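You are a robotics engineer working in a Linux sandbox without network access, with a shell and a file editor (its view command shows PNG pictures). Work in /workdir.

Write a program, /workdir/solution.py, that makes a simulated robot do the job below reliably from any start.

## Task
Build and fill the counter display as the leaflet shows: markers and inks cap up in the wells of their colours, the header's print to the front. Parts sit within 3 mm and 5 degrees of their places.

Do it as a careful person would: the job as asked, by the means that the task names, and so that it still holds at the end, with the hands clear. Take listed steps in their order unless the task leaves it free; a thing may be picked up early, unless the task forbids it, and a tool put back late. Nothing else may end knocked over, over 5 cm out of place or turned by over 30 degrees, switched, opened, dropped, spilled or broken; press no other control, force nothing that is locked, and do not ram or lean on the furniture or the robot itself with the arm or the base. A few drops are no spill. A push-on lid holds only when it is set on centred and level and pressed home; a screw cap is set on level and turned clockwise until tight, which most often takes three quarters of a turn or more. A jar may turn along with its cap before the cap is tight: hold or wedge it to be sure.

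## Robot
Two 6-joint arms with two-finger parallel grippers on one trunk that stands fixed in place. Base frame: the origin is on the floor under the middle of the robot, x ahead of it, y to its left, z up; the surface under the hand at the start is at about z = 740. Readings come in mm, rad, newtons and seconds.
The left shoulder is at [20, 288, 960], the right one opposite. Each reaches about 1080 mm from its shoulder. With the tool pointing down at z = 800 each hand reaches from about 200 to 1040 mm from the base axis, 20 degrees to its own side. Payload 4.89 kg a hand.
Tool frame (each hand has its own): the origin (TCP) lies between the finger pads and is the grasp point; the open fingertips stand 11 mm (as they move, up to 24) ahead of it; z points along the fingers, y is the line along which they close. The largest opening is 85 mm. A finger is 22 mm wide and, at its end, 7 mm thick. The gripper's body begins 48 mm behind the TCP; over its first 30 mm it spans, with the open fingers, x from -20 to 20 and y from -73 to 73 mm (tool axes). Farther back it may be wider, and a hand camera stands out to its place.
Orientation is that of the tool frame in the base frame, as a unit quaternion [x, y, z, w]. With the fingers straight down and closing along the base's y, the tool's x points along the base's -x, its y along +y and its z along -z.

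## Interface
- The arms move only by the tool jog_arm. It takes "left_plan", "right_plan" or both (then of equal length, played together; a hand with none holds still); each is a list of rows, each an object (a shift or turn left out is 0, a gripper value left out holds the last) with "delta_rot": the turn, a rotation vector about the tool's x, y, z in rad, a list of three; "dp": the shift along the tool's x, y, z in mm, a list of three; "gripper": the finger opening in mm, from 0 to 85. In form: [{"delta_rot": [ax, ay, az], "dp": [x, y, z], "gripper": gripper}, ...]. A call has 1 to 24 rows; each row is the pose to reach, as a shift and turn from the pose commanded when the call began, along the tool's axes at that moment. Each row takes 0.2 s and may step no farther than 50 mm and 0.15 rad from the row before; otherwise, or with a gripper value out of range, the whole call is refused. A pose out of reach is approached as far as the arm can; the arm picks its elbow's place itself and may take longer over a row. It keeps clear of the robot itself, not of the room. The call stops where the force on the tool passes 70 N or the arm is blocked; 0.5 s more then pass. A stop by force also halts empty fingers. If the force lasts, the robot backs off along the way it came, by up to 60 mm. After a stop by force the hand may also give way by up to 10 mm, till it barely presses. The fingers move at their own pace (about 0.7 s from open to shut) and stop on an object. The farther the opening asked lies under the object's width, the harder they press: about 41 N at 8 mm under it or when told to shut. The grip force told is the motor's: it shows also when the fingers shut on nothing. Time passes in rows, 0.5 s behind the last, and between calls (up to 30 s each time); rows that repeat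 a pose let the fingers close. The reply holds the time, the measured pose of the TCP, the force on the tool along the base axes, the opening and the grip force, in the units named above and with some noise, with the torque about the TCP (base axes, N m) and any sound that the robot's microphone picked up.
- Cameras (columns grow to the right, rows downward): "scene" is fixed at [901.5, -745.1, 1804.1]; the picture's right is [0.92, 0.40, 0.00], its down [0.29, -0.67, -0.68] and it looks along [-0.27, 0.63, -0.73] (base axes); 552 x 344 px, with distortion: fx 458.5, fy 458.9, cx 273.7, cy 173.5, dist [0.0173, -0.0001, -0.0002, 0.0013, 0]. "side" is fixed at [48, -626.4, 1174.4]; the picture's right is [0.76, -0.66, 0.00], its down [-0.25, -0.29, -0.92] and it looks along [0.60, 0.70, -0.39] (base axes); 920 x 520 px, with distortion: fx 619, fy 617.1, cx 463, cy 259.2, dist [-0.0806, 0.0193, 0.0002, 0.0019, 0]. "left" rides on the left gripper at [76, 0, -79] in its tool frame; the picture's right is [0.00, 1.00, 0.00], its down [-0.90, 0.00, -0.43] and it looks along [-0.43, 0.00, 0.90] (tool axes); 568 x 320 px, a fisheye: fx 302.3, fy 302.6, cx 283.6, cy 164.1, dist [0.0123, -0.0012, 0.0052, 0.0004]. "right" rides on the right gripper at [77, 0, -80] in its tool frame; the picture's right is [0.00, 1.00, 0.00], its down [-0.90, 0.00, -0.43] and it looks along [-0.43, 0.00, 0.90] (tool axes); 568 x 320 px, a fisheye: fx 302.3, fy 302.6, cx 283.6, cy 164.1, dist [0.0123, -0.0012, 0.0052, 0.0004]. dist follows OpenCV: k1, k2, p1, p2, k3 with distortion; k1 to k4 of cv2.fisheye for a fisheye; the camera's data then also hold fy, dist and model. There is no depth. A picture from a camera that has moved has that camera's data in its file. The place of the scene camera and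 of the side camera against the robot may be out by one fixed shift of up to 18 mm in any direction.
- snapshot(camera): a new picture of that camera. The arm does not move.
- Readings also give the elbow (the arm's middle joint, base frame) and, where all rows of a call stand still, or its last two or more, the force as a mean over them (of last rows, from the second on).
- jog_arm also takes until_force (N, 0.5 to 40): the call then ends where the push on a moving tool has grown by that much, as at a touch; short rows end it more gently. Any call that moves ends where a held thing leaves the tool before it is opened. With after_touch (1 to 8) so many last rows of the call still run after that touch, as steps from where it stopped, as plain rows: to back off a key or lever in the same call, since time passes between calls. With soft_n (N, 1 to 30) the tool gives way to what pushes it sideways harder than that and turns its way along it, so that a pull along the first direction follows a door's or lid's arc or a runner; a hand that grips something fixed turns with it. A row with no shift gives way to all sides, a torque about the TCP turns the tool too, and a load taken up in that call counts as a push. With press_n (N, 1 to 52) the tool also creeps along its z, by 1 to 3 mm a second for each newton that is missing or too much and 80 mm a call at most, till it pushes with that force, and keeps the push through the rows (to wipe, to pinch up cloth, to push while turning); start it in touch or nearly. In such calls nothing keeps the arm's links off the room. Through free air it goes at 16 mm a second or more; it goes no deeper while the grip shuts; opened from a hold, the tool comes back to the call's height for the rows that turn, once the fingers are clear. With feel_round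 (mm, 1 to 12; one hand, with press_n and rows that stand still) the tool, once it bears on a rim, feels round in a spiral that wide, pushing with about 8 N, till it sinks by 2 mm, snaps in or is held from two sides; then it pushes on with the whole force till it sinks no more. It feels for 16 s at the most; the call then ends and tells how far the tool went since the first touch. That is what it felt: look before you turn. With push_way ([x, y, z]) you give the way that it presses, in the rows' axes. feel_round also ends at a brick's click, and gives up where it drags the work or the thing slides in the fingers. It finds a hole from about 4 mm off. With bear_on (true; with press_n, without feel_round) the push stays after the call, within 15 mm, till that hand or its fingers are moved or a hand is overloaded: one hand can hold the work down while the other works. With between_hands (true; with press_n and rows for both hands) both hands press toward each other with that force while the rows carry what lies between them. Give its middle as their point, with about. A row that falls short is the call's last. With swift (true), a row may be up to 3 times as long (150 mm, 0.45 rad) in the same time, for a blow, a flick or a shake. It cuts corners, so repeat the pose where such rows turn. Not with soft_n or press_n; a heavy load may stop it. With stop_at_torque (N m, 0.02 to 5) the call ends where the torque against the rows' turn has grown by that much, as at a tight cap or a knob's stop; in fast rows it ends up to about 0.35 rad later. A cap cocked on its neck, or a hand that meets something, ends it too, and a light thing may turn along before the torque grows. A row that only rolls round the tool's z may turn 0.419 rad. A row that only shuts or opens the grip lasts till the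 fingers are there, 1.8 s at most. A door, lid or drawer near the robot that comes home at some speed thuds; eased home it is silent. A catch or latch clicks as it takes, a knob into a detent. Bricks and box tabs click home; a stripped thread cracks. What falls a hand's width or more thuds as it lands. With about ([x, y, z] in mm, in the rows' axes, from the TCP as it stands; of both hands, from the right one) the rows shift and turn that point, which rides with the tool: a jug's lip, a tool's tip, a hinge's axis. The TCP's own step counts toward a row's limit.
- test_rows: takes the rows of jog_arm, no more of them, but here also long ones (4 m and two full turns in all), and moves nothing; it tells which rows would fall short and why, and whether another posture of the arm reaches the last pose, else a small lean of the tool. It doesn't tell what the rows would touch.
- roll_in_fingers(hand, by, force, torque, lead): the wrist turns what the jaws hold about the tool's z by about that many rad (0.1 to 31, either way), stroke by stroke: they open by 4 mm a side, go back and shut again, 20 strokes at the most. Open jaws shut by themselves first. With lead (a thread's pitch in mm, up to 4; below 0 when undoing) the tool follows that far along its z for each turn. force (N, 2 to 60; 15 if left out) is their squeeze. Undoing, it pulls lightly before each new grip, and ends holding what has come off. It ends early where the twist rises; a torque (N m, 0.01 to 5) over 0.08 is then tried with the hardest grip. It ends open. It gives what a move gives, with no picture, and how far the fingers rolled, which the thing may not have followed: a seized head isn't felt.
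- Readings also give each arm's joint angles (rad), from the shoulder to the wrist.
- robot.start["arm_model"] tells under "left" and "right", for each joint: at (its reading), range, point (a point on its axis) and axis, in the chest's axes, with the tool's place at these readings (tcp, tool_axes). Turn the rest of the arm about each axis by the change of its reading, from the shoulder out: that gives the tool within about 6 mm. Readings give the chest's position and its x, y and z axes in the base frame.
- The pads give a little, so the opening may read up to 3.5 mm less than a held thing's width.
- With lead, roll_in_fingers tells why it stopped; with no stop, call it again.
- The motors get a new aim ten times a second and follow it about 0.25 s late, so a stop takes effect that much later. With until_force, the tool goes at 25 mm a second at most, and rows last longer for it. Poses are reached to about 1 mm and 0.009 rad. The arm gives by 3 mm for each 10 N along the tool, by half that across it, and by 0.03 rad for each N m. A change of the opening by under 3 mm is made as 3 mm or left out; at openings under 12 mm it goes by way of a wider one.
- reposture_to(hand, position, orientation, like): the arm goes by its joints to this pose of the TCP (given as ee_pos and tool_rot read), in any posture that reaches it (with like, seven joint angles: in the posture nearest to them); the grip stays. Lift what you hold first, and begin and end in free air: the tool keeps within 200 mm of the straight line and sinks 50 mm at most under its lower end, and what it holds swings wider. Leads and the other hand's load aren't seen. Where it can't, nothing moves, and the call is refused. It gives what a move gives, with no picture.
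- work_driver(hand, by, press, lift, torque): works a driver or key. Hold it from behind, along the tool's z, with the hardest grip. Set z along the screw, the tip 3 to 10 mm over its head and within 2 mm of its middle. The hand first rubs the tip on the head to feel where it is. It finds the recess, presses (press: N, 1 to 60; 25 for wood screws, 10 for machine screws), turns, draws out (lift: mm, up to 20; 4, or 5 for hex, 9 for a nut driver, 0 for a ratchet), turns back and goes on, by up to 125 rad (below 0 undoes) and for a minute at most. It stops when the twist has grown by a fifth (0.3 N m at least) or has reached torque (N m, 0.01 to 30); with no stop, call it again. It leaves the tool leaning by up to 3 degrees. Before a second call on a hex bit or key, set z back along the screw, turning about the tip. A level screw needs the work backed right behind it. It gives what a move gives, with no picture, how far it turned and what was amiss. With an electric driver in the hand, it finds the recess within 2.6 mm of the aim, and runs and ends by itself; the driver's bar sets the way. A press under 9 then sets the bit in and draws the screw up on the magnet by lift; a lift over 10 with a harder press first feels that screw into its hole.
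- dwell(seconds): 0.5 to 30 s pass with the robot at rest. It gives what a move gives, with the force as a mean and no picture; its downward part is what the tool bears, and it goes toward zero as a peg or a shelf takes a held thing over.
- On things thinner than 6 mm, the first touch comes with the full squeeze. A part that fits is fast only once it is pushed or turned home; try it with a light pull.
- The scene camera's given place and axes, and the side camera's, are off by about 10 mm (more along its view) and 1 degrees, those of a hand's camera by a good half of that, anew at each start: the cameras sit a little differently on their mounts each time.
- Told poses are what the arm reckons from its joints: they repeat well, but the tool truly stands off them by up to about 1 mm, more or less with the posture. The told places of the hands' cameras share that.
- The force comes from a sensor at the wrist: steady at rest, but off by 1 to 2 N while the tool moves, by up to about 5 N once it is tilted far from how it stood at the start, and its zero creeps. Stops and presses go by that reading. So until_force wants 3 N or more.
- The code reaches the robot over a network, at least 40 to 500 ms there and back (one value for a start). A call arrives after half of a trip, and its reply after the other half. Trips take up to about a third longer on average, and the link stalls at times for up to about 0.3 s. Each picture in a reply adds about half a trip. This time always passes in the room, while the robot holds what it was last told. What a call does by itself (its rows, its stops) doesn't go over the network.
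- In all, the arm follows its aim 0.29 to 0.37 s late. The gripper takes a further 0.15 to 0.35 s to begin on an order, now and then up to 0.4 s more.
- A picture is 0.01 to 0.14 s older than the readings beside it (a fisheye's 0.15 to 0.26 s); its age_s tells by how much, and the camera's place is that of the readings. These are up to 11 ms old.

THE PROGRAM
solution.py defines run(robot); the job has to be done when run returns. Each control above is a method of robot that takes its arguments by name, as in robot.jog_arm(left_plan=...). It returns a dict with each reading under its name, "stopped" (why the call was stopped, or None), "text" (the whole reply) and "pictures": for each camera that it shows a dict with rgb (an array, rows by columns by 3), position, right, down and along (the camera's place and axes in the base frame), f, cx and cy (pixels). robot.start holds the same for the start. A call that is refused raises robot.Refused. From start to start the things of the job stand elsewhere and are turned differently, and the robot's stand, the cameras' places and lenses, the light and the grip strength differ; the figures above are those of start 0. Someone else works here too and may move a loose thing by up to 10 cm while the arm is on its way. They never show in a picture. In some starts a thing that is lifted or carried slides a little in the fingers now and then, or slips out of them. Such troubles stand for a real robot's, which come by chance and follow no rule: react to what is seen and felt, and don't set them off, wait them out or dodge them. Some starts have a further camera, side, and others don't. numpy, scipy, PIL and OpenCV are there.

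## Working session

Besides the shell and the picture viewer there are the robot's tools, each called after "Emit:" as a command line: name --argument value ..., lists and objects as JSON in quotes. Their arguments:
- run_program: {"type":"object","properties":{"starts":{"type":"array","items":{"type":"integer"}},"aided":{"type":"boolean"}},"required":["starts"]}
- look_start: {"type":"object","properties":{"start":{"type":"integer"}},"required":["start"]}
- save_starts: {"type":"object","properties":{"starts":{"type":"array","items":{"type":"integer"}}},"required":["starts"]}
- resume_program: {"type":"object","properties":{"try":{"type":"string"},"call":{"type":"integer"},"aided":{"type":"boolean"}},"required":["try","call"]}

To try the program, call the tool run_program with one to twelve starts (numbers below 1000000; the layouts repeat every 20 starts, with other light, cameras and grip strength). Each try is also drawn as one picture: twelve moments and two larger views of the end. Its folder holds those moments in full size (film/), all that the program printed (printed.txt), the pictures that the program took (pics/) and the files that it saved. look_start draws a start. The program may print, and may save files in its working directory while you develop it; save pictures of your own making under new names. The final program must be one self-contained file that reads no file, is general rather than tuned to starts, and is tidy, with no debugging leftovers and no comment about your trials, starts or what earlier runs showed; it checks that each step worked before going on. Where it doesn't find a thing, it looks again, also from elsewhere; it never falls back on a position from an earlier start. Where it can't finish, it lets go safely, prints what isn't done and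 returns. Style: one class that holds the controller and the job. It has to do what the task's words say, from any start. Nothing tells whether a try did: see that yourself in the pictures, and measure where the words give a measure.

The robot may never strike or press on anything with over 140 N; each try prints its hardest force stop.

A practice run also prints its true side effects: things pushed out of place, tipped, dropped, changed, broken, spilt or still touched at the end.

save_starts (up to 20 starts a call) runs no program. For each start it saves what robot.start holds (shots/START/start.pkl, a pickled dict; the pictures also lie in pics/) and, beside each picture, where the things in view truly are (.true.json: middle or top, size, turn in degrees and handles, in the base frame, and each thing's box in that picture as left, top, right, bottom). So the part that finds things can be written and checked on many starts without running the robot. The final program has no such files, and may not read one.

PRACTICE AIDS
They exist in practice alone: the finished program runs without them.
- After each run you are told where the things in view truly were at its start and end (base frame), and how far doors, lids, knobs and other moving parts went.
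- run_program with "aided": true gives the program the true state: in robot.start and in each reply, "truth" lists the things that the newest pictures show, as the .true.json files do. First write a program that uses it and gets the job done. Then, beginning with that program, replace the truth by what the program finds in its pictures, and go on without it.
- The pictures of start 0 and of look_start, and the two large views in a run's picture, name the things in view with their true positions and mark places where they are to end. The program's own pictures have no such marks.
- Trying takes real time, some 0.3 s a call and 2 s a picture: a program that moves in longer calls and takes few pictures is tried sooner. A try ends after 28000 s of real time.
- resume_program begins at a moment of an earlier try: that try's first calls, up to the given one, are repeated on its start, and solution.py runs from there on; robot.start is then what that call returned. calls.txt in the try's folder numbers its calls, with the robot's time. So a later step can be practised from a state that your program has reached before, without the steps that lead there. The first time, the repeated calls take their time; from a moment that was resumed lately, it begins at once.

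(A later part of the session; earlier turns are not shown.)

Emit:
run_program --starts '[1019,1020,1021,1022,1023,1024,1025,1026,1027,1028,1029,1030]' --aided true

```text
start 1019: the program ran to its end; ended at 969 s after 597 calls; force stops 0; side effects: none; picture: runs/024_start1019/film.png
truly, at the start (base frame, mm): white display base middle [378.0, -47.0, 752.0], turned 52.0 degrees; teal side cheek middle [470.0, 295.0, 783.0], turned -90.0 degrees; teal side cheek middle [470.0, 205.0, 783.0], turned -90.0 degrees; printed header board middle [518.0, 250.0, 844.0], turned -90.0 degrees; teal marker bridge middle [330.0, 255.0, 759.0], turned -90.0 degrees; black refill marker middle [513.0, -340.0, 811.0], turned -90.0 degrees; blue refill marker middle [458.0, -395.0, 811.0], turned -90.0 degrees; green refill marker middle [458.0, -285.0, 811.0], turned -90.0 degrees; orange refill marker middle [513.0, -395.0, 811.0], turned -90.0 degrees; red refill marker middle [513.0, -285.0, 811.0], turned -90.0 degrees; purple refill marker middle [458.0, -340.0, 811.0], turned -90.0 degrees; black ink refill middle [337.0, -429.0, 777.0], turned -104.0 degrees; blue ink refill middle [366.0, -313.0, 777.0], turned -104.0 degrees; red ink refill middle [352.0, -371.0, 777.0], turned -104.0 degrees; leaflet middle [704.0, -114.0, 873.0], turned -75.0 degrees; ink bottle tray middle [352.0, -371.0, 746.0], turned -104.0 degrees
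truly, at the end (base frame, mm): white display base middle [378.0, -48.0, 752.0], turned 52.0 degrees; teal side cheek middle [300.0, -132.0, 785.0], turned 142.0 degrees; teal side cheek middle [440.0, 48.0, 785.0], turned -38.0 degrees; printed header board middle [333.0, -13.0, 846.0], turned 52.0 degrees; teal marker bridge middle [369.0, -42.0, 815.0], turned -128.0 degrees; black refill marker middle [319.0, -109.0, 813.0], turned -7.0 degrees; blue refill marker middle [338.0, -82.0, 813.0], turned -7.0 degrees; green refill marker middle [360.0, -55.0, 813.0], turned -98.0 degrees; orange refill marker middle [380.0, -28.0, 813.0], turned -38.0 degrees; red refill marker middle [400.0, -2.0, 813.0], turned -52.0 degrees; purple refill marker middle [421.0, 25.0, 813.0], turned -39.0 degrees; black ink refill middle [373.0, -120.0, 779.0], turned 119.0 degrees; blue ink refill middle [409.0, -72.0, 779.0], turned 59.0 degrees; red ink refill middle [445.0, -25.0, 779.0], turned 93.0 degrees; ink bottle tray middle [352.0, -371.0, 746.0], turned -104.0 degrees
first cheek tries 1 push4
black ink: the right arm fell short (out of reach)
header tries 2 push3 lean0.9/1.0mm
The display is built and filled.

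start 1020: the program ran to its end; ended at 892 s after 565 calls; force stops 0; side effects: none; picture: runs/024_start1020/film.png
truly, at the start (base frame, mm): white display base middle [553.0, 16.0, 752.0], turned -50.0 degrees; teal side cheek middle [620.0, 395.0, 783.0], turned -90.0 degrees; teal side cheek middle [620.0, 305.0, 783.0], turned -90.0 degrees; printed header board middle [668.0, 350.0, 844.0], turned -90.0 degrees; teal marker bridge middle [480.0, 355.0, 759.0], turned -90.0 degrees; black refill marker middle [662.0, -240.0, 811.0], turned -90.0 degrees; blue refill marker middle [607.0, -295.0, 811.0], turned -90.0 degrees; green refill marker middle [607.0, -185.0, 811.0], turned -90.0 degrees; orange refill marker middle [662.0, -295.0, 811.0], turned -90.0 degrees; red refill marker middle [662.0, -185.0, 811.0], turned -90.0 degrees; purple refill marker middle [607.0, -240.0, 811.0], turned -90.0 degrees; black ink refill middle [445.0, -344.0, 777.0], turned -97.0 degrees; blue ink refill middle [459.0, -224.0, 777.0], turned -97.0 degrees; red ink refill middle [452.0, -284.0, 777.0], turned -97.0 degrees; ink bottle tray middle [452.0, -284.0, 746.0], turned -97.0 degrees; leaflet middle [863.0, 157.0, 873.0], turned -101.0 degrees
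truly, at the end (base frame, mm): white display base middle [553.0, 16.0, 752.0], turned -50.0 degrees; teal side cheek middle [634.0, -64.0, 785.0], turned -140.0 degrees; teal side cheek middle [486.0, 110.0, 785.0], turned -140.0 degrees; printed header board middle [594.0, 52.0, 846.0], turned -50.0 degrees; teal marker bridge middle [560.0, 23.0, 815.0], turned 131.0 degrees; black refill marker middle [504.0, 87.0, 813.0], turned -94.0 degrees; blue refill marker middle [526.0, 61.0, 813.0], turned -80.0 degrees; green refill marker middle [548.0, 36.0, 813.0], turned -170.0 degrees; orange refill marker middle [570.0, 10.0, 813.0], turned -131.0 degrees; red refill marker middle [592.0, -16.0, 813.0], turned -139.0 degrees; purple refill marker middle [615.0, -41.0, 813.0], turned -125.0 degrees; black ink refill middle [483.0, 35.0, 779.0], turned -52.0 degrees; blue ink refill middle [522.0, -10.0, 779.0], turned -46.0 degrees; red ink refill middle [561.0, -55.0, 779.0], turned -60.0 degrees; ink bottle tray middle [452.0, -284.0, 746.0], turned -97.0 degrees
first cheek tries 1 slid6 slid7
red ink tries 1 slid3 slid6
header tries 1 lean1.7/3.5mm lean-0.6/-1.4mm
The display is built and filled.

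start 1021: the program ran to its end; ended at 863 s after 534 calls; force stops 0; side effects: none; picture: runs/024_start1021/film.png
truly, at the start (base frame, mm): white display base middle [459.0, -69.0, 752.0], turned 91.0 degrees; teal side cheek middle [570.0, 295.0, 783.0], turned -90.0 degrees; teal side cheek middle [570.0, 205.0, 783.0], turned -90.0 degrees; printed header board middle [618.0, 250.0, 844.0], turned -90.0 degrees; teal marker bridge middle [430.0, 255.0, 759.0], turned -90.0 degrees; black refill marker middle [613.0, -340.0, 811.0], turned -90.0 degrees; blue refill marker middle [558.0, -395.0, 811.0], turned -90.0 degrees; green refill marker middle [558.0, -285.0, 811.0], turned -90.0 degrees; orange refill marker middle [613.0, -395.0, 811.0], turned -90.0 degrees; red refill marker middle [613.0, -285.0, 811.0], turned -90.0 degrees; purple refill marker middle [558.0, -340.0, 811.0], turned -90.0 degrees; black ink refill middle [466.0, -386.0, 777.0], turned -63.0 degrees; blue ink refill middle [412.0, -278.0, 777.0], turned -63.0 degrees; red ink refill middle [439.0, -332.0, 777.0], turned -63.0 degrees; ink bottle tray middle [439.0, -332.0, 746.0], turned -63.0 degrees; leaflet middle [771.0, -175.0, 873.0], turned -82.0 degrees
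truly, at the end (base frame, mm): white display base middle [459.0, -69.0, 752.0], turned 91.0 degrees; teal side cheek middle [452.0, -183.0, 785.0], turned -179.0 degrees; teal side cheek middle [447.0, 45.0, 785.0], turned -179.0 degrees; printed header board middle [404.0, -70.0, 846.0], turned 91.0 degrees; teal marker bridge middle [449.0, -69.0, 815.0], turned -89.0 degrees; black refill marker middle [451.0, -154.0, 813.0], turned -30.0 degrees; blue refill marker middle [451.0, -119.0, 813.0], turned 31.0 degrees; green refill marker middle [450.0, -86.0, 813.0], turned -59.0 degrees; orange refill marker middle [450.0, -51.0, 813.0], turned 1.0 degrees; red refill marker middle [449.0, -19.0, 813.0], turned -14.0 degrees; purple refill marker middle [448.0, 15.0, 813.0], turned -14.0 degrees; black ink refill middle [500.0, -129.0, 779.0], turned 138.0 degrees; blue ink refill middle [499.0, -68.0, 779.0], turned 118.0 degrees; red ink refill middle [498.0, -9.0, 779.0], turned 123.0 degrees; ink bottle tray middle [439.0, -332.0, 746.0], turned -63.0 degrees
header tries 1 slid4 lean-0.1/-1.0mm
The display is built and filled.

start 1022: the program ran to its end; ended at 1086 s after 550 calls; force stops 0; side effects: none; picture: runs/024_start1022/film.png
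truly, at the start (base frame, mm): white display base middle [526.0, -80.0, 752.0], turned 127.0 degrees; teal side cheek middle [620.0, 295.0, 783.0], turned -90.0 degrees; teal side cheek middle [620.0, 205.0, 783.0], turned -90.0 degrees; printed header board middle [668.0, 250.0, 844.0], turned -90.0 degrees; teal marker bridge middle [480.0, 255.0, 759.0], turned -90.0 degrees; black refill marker middle [663.0, -340.0, 811.0], turned -90.0 degrees; blue refill marker middle [608.0, -395.0, 811.0], turned -90.0 degrees; green refill marker middle [608.0, -285.0, 811.0], turned -90.0 degrees; orange refill marker middle [663.0, -395.0, 811.0], turned -90.0 degrees; red refill marker middle [663.0, -285.0, 811.0], turned -90.0 degrees; purple refill marker middle [608.0, -340.0, 811.0], turned -90.0 degrees; black ink refill middle [495.0, -457.0, 777.0], turned -87.0 degrees; blue ink refill middle [490.0, -337.0, 777.0], turned -87.0 degrees; red ink refill middle [493.0, -397.0, 777.0], turned -87.0 degrees; ink bottle tray middle [493.0, -397.0, 746.0], turned -87.0 degrees; leaflet middle [873.0, 15.0, 873.0], turned -94.0 degrees
truly, at the end (base frame, mm): white display base middle [526.0, -81.0, 752.0], turned 127.0 degrees; teal side cheek middle [587.0, -177.0, 785.0], turned -143.0 degrees; teal side cheek middle [449.0, 4.0, 785.0], turned -143.0 degrees; printed header board middle [482.0, -113.0, 846.0], turned 127.0 degrees; teal marker bridge middle [518.0, -87.0, 815.0], turned -53.0 degrees; black refill marker middle [568.0, -154.0, 813.0], turned -38.0 degrees; blue refill marker middle [549.0, -127.0, 813.0], turned -83.0 degrees; green refill marker middle [528.0, -101.0, 813.0], turned -75.0 degrees; orange refill marker middle [507.0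, -72.0, 813.0], turned -113.0 degrees; red refill marker middle [487.0, -47.0, 813.0], turned -128.0 degrees; purple refill marker middle [467.0, -20.0, 813.0], turned 7.0 degrees; black ink refill middle [594.0, -104.0, 779.0], turned 175.0 degrees; blue ink refill middle [557.0, -56.0, 779.0], turned 135.0 degrees; red ink refill middle [521.0, -9.0, 779.0], turned 149.0 degrees; ink bottle tray middle [493.0, -397.0, 746.0], turned -87.0 degrees
header tries 1 lean-1.4/-3.0mm lean-0.6/-1.6mm
The display is built and filled.

start 1023: the program ran to its end; ended at 853 s after 559 calls; force stops 0; side effects: none; picture: runs/024_start1023/film.png
truly, at the start (base frame, mm): white display base middle [588.0, -49.0, 752.0], turned -167.0 degrees; teal side cheek middle [670.0, 245.0, 783.0], turned -90.0 degrees; teal side cheek middle [670.0, 155.0, 783.0], turned -90.0 degrees; printed header board middle [718.0, 200.0, 844.0], turned -90.0 degrees; teal marker bridge middle [530.0, 205.0, 759.0], turned -90.0 degrees; black refill marker middle [713.0, -390.0, 811.0], turned -90.0 degrees; blue refill marker middle [658.0, -445.0, 811.0], turned -90.0 degrees; green refill marker middle [658.0, -335.0, 811.0], turned -90.0 degrees; orange refill marker middle [713.0, -445.0, 811.0], turned -90.0 degrees; red refill marker middle [713.0, -335.0, 811.0], turned -90.0 degrees; purple refill marker middle [658.0, -390.0, 811.0], turned -90.0 degrees; black ink refill middle [578.0, -380.0, 777.0], turned -53.0 degrees; blue ink refill middle [506.0, -284.0, 777.0], turned -53.0 degrees; red ink refill middle [542.0, -332.0, 777.0], turned -53.0 degrees; ink bottle tray middle [542.0, -332.0, 746.0], turned -53.0 degrees
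truly, at the end (base frame, mm): white display base middle [588.0, -49.0, 752.0], turned -167.0 degrees; teal side cheek middle [702.0, -35.0, 785.0], turned -77.0 degrees; teal side cheek middle [479.0, -84.0, 785.0], turned -77.0 degrees; printed header board middle [600.0, -103.0, 846.0], turned -167.0 degrees; teal marker bridge middle [590.0, -60.0, 815.0], turned 13.0 degrees; black refill marker middle [672.0, -42.0, 813.0], turned -17.0 degrees; blue refill marker middle [641.0, -49.0, 813.0], turned -17.0 degrees; green refill marker middle [606.0, -56.0, 813.0], turned -18.0 degrees; orange refill marker middle [575.0, -63.0, 813.0], turned -47.0 degrees; red refill marker middle [539.0, -70.0, 813.0], turned -63.0 degrees; purple refill marker middle [508.0, -78.0, 813.0], turned -47.0 degrees; black ink refill middle [638.0, 4.0, 779.0], turned -120.0 degrees; blue ink refill middle [580.0, -10.0, 779.0], turned -131.0 degrees; red ink refill middle [521.0, -24.0, 779.0], turned -126.0 degrees; ink bottle tray middle [542.0, -332.0, 746.0], turned -53.0 degrees
header tries 1 push3 lean2.4/3.4mm lean-1.0/-0.7mm
The display is built and filled.

start 1024: the program ran to its end; ended at 1000 s after 566 calls; force stops 0; side effects: none; picture: runs/024_start1024/film.png
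truly, at the start (base frame, mm): white display base middle [429.0, -118.0, 752.0], turned 8.0 degrees; teal side cheek middle [470.0, 245.0, 783.0], turned -90.0 degrees; teal side cheek middle [470.0, 155.0, 783.0], turned -90.0 degrees; printed header board middle [518.0, 200.0, 844.0], turned -90.0 degrees; teal marker bridge middle [330.0, 205.0, 759.0], turned -90.0 degrees; black refill marker middle [513.0, -390.0, 811.0], turned -90.0 degrees; blue refill marker middle [458.0, -445.0, 811.0], turned -90.0 degrees; green refill marker middle [458.0, -335.0, 811.0], turned -90.0 degrees; orange refill marker middle [513.0, -445.0, 811.0], turned -90.0 degrees; red refill marker middle [513.0, -335.0, 811.0], turned -90.0 degrees; purple refill marker middle [458.0, -390.0, 811.0], turned -90.0 degrees; black ink refill middle [352.0, -450.0, 777.0], turned -97.0 degrees; blue ink refill middle [367.0, -331.0, 777.0], turned -97.0 degrees; red ink refill middle [359.0, -391.0, 777.0], turned -97.0 degrees; leaflet middle [759.0, -150.0, 873.0], turned -96.0 degrees; ink bottle tray middle [359.0, -391.0, 746.0], turned -97.0 degrees
truly, at the end (base frame, mm): white display base middle [430.0, -119.0, 752.0], turned 8.0 degrees; teal side cheek middle [315.0, -124.0, 785.0], turned -82.0 degrees; teal side cheek middle [541.0, -94.0, 785.0], turned -82.0 degrees; printed header board middle [422.0, -65.0, 846.0], turned 8.0 degrees; teal marker bridge middle [429.0, -109.0, 815.0], turned 8.0 degrees; black refill marker middle [343.0, -121.0, 813.0], turned -21.0 degrees; blue refill marker middle [377.0, -116.0, 813.0], turned -24.0 degrees; green refill marker middle [411.0, -112.0, 813.0], turned -23.0 degrees; orange refill marker middle [445.0, -106.0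, 813.0], turned -54.0 degrees; red refill marker middle [478.0, -102.0, 813.0], turned -68.0 degrees; purple refill marker middle [513.0, -98.0, 813.0], turned -54.0 degrees; black ink refill middle [375.0, -167.0, 779.0], turned 73.0 degrees; blue ink refill middle [435.0, -159.0, 779.0], turned 26.0 degrees; red ink refill middle [494.0, -151.0, 779.0], turned 57.0 degrees; ink bottle tray middle [359.0, -391.0, 746.0], turned -97.0 degrees
purple marker tries 1 slid3
header tries 1 lean-2.1/-3.4mm lean-0.8/-1.4mm
The display is built and filled.

start 1025: the program ran to its end; ended at 989 s after 535 calls; force stops 0; side effects: none; picture: runs/024_start1025/film.png
truly, at the start (base frame, mm): white display base middle [505.0, -39.0, 752.0], turned 17.0 degrees; teal side cheek middle [620.0, 295.0, 783.0], turned -90.0 degrees; teal side cheek middle [620.0, 205.0, 783.0], turned -90.0 degrees; printed header board middle [668.0, 250.0, 844.0], turned -90.0 degrees; teal marker bridge middle [480.0, 255.0, 759.0], turned -90.0 degrees; black refill marker middle [663.0, -340.0, 811.0], turned -90.0 degrees; blue refill marker middle [608.0, -395.0, 811.0], turned -90.0 degrees; green refill marker middle [608.0, -285.0, 811.0], turned -90.0 degrees; orange refill marker middle [663.0, -395.0, 811.0], turned -90.0 degrees; red refill marker middle [663.0, -285.0, 811.0], turned -90.0 degrees; purple refill marker middle [608.0, -340.0, 811.0], turned -90.0 degrees; black ink refill middle [535.0, -392.0, 777.0], turned -93.0 degrees; blue ink refill middle [541.0, -272.0, 777.0], turned -93.0 degrees; red ink refill middle [538.0, -332.0, 777.0], turned -93.0 degrees; ink bottle tray middle [538.0, -332.0, 746.0], turned -93.0 degrees
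truly, at the end (base frame, mm): white display base middle [505.0, -39.0, 752.0], turned 17.0 degrees; teal side cheek middle [393.0, -63.0, 785.0], turned -73.0 degrees; teal side cheek middle [611.0, 3.0, 785.0], turned -73.0 degrees; printed header board middle [489.0, 13.0, 846.0], turned 17.0 degrees; teal marker bridge middle [503.0, -30.0, 815.0], turned 17.0 degrees; black refill marker middle [421.0, -55.0, 813.0], turned -13.0 degrees; blue refill marker middle [453.0, -45.0, 813.0], turned -13.0 degrees; green refill marker middle [485.0, -34.0, 813.0], turned -14.0 degrees; orange refill marker middle [518.0, -25.0, 813.0], turned -43.0 degrees; red refill marker middle [551.0, -15.0, 813.0], turned -58.0 degrees; purple refill marker middle [583.0, -5.0, 813.0], turned -58.0 degrees; black ink refill middle [459.0, -95.0, 779.0], turned 13.0 degrees; blue ink refill middle [517.0, -78.0, 779.0], turned 20.0 degrees; red ink refill middle [574.0, -60.0, 779.0], turned 19.0 degrees; ink bottle tray middle [538.0, -332.0, 746.0], turned -93.0 degrees
header tries 1 lean-1.9/-3.8mm lean-0.6/-1.6mm
The display is built and filled.

start 1026: the program ran to its end; ended at 895 s after 599 calls; force stops 0; side effects: none; picture: runs/024_start1026/film.png
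truly, at the start (base frame, mm): white display base middle [434.0, -28.0, 752.0], turned -6.0 degrees; teal side cheek middle [520.0, 345.0, 783.0], turned -90.0 degrees; teal side cheek middle [520.0, 255.0, 783.0], turned -90.0 degrees; printed header board middle [568.0, 300.0, 844.0], turned -90.0 degrees; teal marker bridge middle [380.0, 305.0, 759.0], turned -90.0 degrees; black refill marker middle [563.0, -290.0, 811.0], turned -90.0 degrees; blue refill marker middle [508.0, -345.0, 811.0], turned -90.0 degrees; green refill marker middle [508.0, -235.0, 811.0], turned -90.0 degrees; orange refill marker middle [563.0, -345.0, 811.0], turned -90.0 degrees; red refill marker middle [563.0, -235.0, 811.0], turned -90.0 degrees; purple refill marker middle [508.0, -290.0, 811.0], turned -90.0 degrees; black ink refill middle [329.0, -382.0, 777.0], turned -85.0 degrees; blue ink refill middle [319.0, -262.0, 777.0], turned -85.0 degrees; red ink refill middle [324.0, -322.0, 777.0], turned -85.0 degrees; leaflet middle [750.0, -101.0, 873.0], turned -84.0 degrees; ink bottle tray middle [324.0, -322.0, 746.0], turned -85.0 degrees
truly, at the end (base frame, mm): white display base middle [434.0, -28.0, 752.0], turned -6.0 degrees; teal side cheek middle [549.0, -31.0, 785.0], turned -96.0 degrees; teal side cheek middle [322.0, -6.0, 785.0], turned -96.0 degrees; printed header board middle [440.0, 26.0, 846.0], turned -6.0 degrees; teal marker bridge middle [435.0, -18.0, 815.0], turned 174.0 degrees; black refill marker middle [351.0, -9.0, 813.0], turned -6.0 degrees; blue refill marker middle [384.0, -13.0, 813.0], turned -37.0 degrees; green refill marker middle [419.0, -16.0, 813.0], turned -127.0 degrees; orange refill marker middle [452.0, -19.0,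 813.0], turned -67.0 degrees; red refill marker middle [486.0, -25.0, 813.0], turned -82.0 degrees; purple refill marker middle [520.0, -28.0, 813.0], turned -81.0 degrees; black ink refill middle [369.0, -61.0, 779.0], turned 72.0 degrees; blue ink refill middle [429.0, -68.0, 779.0], turned 27.0 degrees; red ink refill middle [489.0, -74.0, 779.0], turned 52.0 degrees; ink bottle tray middle [324.0, -322.0, 746.0], turned -85.0 degrees
header tries 1 push2 lean-2.2/-3.7mm lean-0.4/-1.6mm
The display is built and filled.

start 1027: the program ran to its end; ended at 985 s after 506 calls; force stops 0; side effects: none; picture: runs/024_start1027/film.png
truly, at the start (base frame, mm): white display base middle [508.0, -111.0, 752.0], turned -162.0 degrees; teal side cheek middle [620.0, 295.0, 783.0], turned -90.0 degrees; teal side cheek middle [620.0, 205.0, 783.0], turned -90.0 degrees; printed header board middle [668.0, 250.0, 844.0], turned -90.0 degrees; teal marker bridge middle [480.0, 255.0, 759.0], turned -90.0 degrees; black refill marker middle [662.0, -340.0, 811.0], turned -90.0 degrees; blue refill marker middle [607.0, -395.0, 811.0], turned -90.0 degrees; green refill marker middle [607.0, -285.0, 811.0], turned -90.0 degrees; orange refill marker middle [662.0, -395.0, 811.0], turned -90.0 degrees; red refill marker middle [662.0, -285.0, 811.0], turned -90.0 degrees; purple refill marker middle [607.0, -340.0, 811.0], turned -90.0 degrees; black ink refill middle [449.0, -401.0, 777.0], turned -98.0 degrees; blue ink refill middle [465.0, -282.0, 777.0], turned -98.0 degrees; red ink refill middle [457.0, -341.0, 777.0], turned -98.0 degrees; ink bottle tray middle [457.0, -341.0, 746.0], turned -98.0 degrees; leaflet middle [819.0,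 -157.0, 873.0], turned -87.0 degrees
truly, at the end (base frame, mm): white display base middle [508.0, -111.0, 752.0], turned -162.0 degrees; teal side cheek middle [619.0, -85.0, 785.0], turned -72.0 degrees; teal side cheek middle [403.0, -156.0, 785.0], turned -72.0 degrees; printed header board middle [525.0, -165.0, 846.0], turned -162.0 degrees; teal marker bridge middle [510.0, -121.0, 815.0], turned 18.0 degrees; black refill marker middle [591.0, -93.0, 813.0], turned -27.0 degrees; blue refill marker middle [559.0, -104.0, 813.0], turned -27.0 degrees; green refill marker middle [526.0, -115.0, 813.0], turned -117.0 degrees; orange refill marker middle [494.0, -127.0, 813.0], turned -57.0 degrees; red refill marker middle [462.0, -137.0, 813.0], turned -72.0 degrees; purple refill marker middle [430.0, -147.0, 813.0], turned -72.0 degrees; black ink refill middle [553.0, -54.0, 779.0], turned -165.0 degrees; blue ink refill middle [495.0, -73.0, 779.0], turned -154.0 degrees; red ink refill middle [439.0, -91.0, 779.0], turned -159.0 degrees; ink bottle tray middle [457.0, -341.0, 746.0], turned -98.0 degrees
header tries 1 lean-0.0/0.6mm
The display is built and filled.

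start 1028: the program ran to its end; ended at 906 s after 572 calls; force stops 0; side effects: none; picture: runs/024_start1028/film.png
truly, at the start (base frame, mm): white display base middle [516.0, 21.0, 752.0], turned 86.0 degrees; teal side cheek middle [620.0, 345.0, 783.0], turned -90.0 degrees; teal side cheek middle [620.0, 255.0, 783.0], turned -90.0 degrees; printed header board middle [668.0, 300.0, 844.0], turned -90.0 degrees; teal marker bridge middle [480.0, 305.0, 759.0], turned -90.0 degrees; black refill marker middle [662.0, -290.0, 811.0], turned -90.0 degrees; blue refill marker middle [607.0, -345.0, 811.0], turned -90.0 degrees; green refill marker middle [607.0, -235.0, 811.0], turned -90.0 degrees; orange refill marker middle [662.0, -345.0, 811.0], turned -90.0 degrees; red refill marker middle [662.0, -235.0, 811.0], turned -90.0 degrees; purple refill marker middle [607.0, -290.0, 811.0], turned -90.0 degrees; black ink refill middle [522.0, -316.0, 777.0], turned -94.0 degrees; blue ink refill middle [530.0, -197.0, 777.0], turned -94.0 degrees; red ink refill middle [526.0, -256.0, 777.0], turned -94.0 degrees; ink bottle tray middle [526.0, -256.0, 746.0], turned -94.0 degrees; leaflet middle [891.0, -28.0, 873.0], turned -100.0 degrees
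truly, at the end (base frame, mm): white display base middle [515.0, 20.0, 752.0], turned 86.0 degrees; teal side cheek middle [497.0, -93.0, 785.0], turned 176.0 degrees; teal side cheek middle [514.0, 134.0, 785.0], turned 176.0 degrees; printed header board middle [460.0, 24.0, 846.0], turned 86.0 degrees; teal marker bridge middle [506.0, 21.0, 815.0], turned 86.0 degrees; black refill marker middle [498.0, -65.0, 813.0], turned -20.0 degrees; blue refill marker middle [501.0, -30.0, 813.0], turned 20.0 degrees; green refill marker middle [504.0, 3.0, 813.0], turned -64.0 degrees; orange refill marker middle [507.0, 38.0, 813.0], turned -20.0 degrees; red refill marker middle [509.0, 71.0, 813.0], turned -20.0 degrees; purple refill marker middle [511.0, 106.0, 813.0], turned -19.0 degrees; black ink refill middle [550.0, -43.0, 779.0], turned 82.0 degrees; blue ink refill middle [554.0, 17.0, 779.0], turned 92.0 degrees; red ink refill middle [558.0, 77.0, 779.0], turned 75.0 degrees; ink bottle tray middle [526.0, -256.0, 746.0], turned -94.0 degrees
bridge tries 2 feel-6
header tries 1 lean-2.3/-3.8mm lean0.1/-0.8mm
The display is built and filled.

start 1029: the program ran to its end; ended at 1638 s after 798 calls; force stops 0; side effects: display header is still touched; picture: runs/024_start1029/film.png
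truly, at the start (base frame, mm): white display base middle [425.0, 29.0, 752.0], turned 75.0 degrees; teal side cheek middle [520.0, 395.0, 783.0], turned -90.0 degrees; teal side cheek middle [520.0, 305.0, 783.0], turned -90.0 degrees; printed header board middle [568.0, 350.0, 844.0], turned -90.0 degrees; teal marker bridge middle [380.0, 355.0, 759.0], turned -90.0 degrees; black refill marker middle [563.0, -240.0, 811.0], turned -90.0 degrees; blue refill marker middle [508.0, -295.0, 811.0], turned -90.0 degrees; green refill marker middle [508.0, -185.0, 811.0], turned -90.0 degrees; orange refill marker middle [563.0, -295.0, 811.0], turned -90.0 degrees; red refill marker middle [563.0, -185.0, 811.0], turned -90.0 degrees; purple refill marker middle [508.0, -240.0, 811.0], turned -90.0 degrees; black ink refill middle [407.0, -324.0, 777.0], turned -67.0 degrees; blue ink refill middle [361.0, -214.0, 777.0], turned -67.0 degrees; red ink refill middle [384.0, -269.0, 777.0], turned -67.0 degrees; ink bottle tray middle [384.0, -269.0, 746.0], turned -67.0 degrees; leaflet middle [767.0, -38.0, 873.0], turned -92.0 degrees
truly, at the end (base frame, mm): white display base middle [424.0, 29.0, 752.0], turned 75.0 degrees; teal side cheek middle [444.0, 142.0, 785.0], turned 165.0 degrees; teal side cheek middle [385.0, -78.0, 785.0], turned 165.0 degrees; printed header board middle [264.0, 97.0, 784.0], turned 55.0 degrees; teal marker bridge middle [414.0, 32.0, 815.0], turned 75.0 degrees; black refill marker middle [392.0, -50.0, 813.0], turned -93.0 degrees; blue refill marker middle [402.0, -18.0, 813.0], turned 6.0 degrees; green refill marker middle [410.0, 15.0, 813.0], turned -64.0 degrees; orange refill marker middle [419.0, 48.0, 813.0],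 turned -30.0 degrees; red refill marker middle [428.0, 80.0, 813.0], turned -45.0 degrees; purple refill marker middle [436.0, 114.0, 813.0], turned -30.0 degrees; black ink refill middle [447.0, -39.0, 779.0], turned 129.0 degrees; blue ink refill middle [462.0, 19.0, 779.0], turned 82.0 degrees; red ink refill middle [478.0, 77.0, 779.0], turned 103.0 degrees; ink bottle tray middle [384.0, -269.0, 746.0], turned -67.0 degrees
first cheek tries 1 push3
black marker tries 1 slid4 slid5
header: it slipped out of the fingers
header: the fingers did not close on it
header: the fingers did not close on it
header: it is not where it was
header: it is not where it was
header: it is not where it was
header: the fingers did not close on it
header: it is not where it was
header: it is not where it was
Stopped: the header could not be put in
Not done: header

start 1030: the program ran to its end; ended at 1352 s after 755 calls; force stops 0; side effects: none; picture: runs/024_start1030/film.png
truly, at the start (base frame, mm): white display base middle [500.0, 26.0, 752.0], turned -23.0 degrees; teal side cheek middle [570.0, 345.0, 783.0], turned -90.0 degrees; teal side cheek middle [570.0, 255.0, 783.0], turned -90.0 degrees; printed header board middle [618.0, 300.0, 844.0], turned -90.0 degrees; teal marker bridge middle [430.0, 305.0, 759.0], turned -90.0 degrees; black refill marker middle [613.0, -290.0, 811.0], turned -90.0 degrees; blue refill marker middle [558.0, -345.0, 811.0], turned -90.0 degrees; green refill marker middle [558.0, -235.0, 811.0], turned -90.0 degrees; orange refill marker middle [613.0, -345.0, 811.0], turned -90.0 degrees; red refill marker middle [613.0, -235.0, 811.0], turned -90.0 degrees; purple refill marker middle [558.0, -290.0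, 811.0], turned -90.0 degrees; black ink refill middle [443.0, -357.0, 777.0], turned -97.0 degrees; blue ink refill middle [458.0, -238.0, 777.0], turned -97.0 degrees; red ink refill middle [451.0, -297.0, 777.0], turned -97.0 degrees; leaflet middle [802.0, -91.0, 873.0], turned -94.0 degrees; ink bottle tray middle [451.0, -297.0, 746.0], turned -97.0 degrees
truly, at the end (base frame, mm): white display base middle [500.0, 26.0, 752.0], turned -23.0 degrees; teal side cheek middle [399.0, 80.0, 785.0], turned -113.0 degrees; teal side cheek middle [608.0, -10.0, 785.0], turned -113.0 degrees; printed header board middle [521.0, 76.0, 846.0], turned -23.0 degrees; teal marker bridge middle [504.0, 35.0, 815.0], turned 157.0 degrees; black refill marker middle [424.0, 69.0, 813.0], turned -9.0 degrees; blue refill marker middle [456.0, 55.0, 813.0], turned -60.0 degrees; green refill marker middle [488.0, 41.0, 813.0], turned -143.0 degrees; orange refill marker middle [520.0, 29.0, 813.0], turned -98.0 degrees; red refill marker middle [550.0, 15.0, 813.0], turned -98.0 degrees; purple refill marker middle [582.0, 2.0, 813.0], turned -97.0 degrees; black ink refill middle [429.0, 14.0, 779.0], turned -30.0 degrees; blue ink refill middle [484.0, -10.0, 779.0], turned -20.0 degrees; red ink refill middle [540.0, -34.0, 779.0], turned 56.0 degrees; ink bottle tray middle [452.0, -297.0, 746.0], turned -97.0 degrees
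first cheek tries 1 push3
blue ink tries 1 slid5 slid6
red ink: it slipped out of the fingers
red ink: the fingers met something
red ink: the fingers met something
red ink: the fingers met something
red ink: the fingers met something
red ink tries 3 layout layout layout layout layout standup
header tries 1 lean-2.0/-3.6mm lean-1.1/-1.8mm
The display is built and filled.
```

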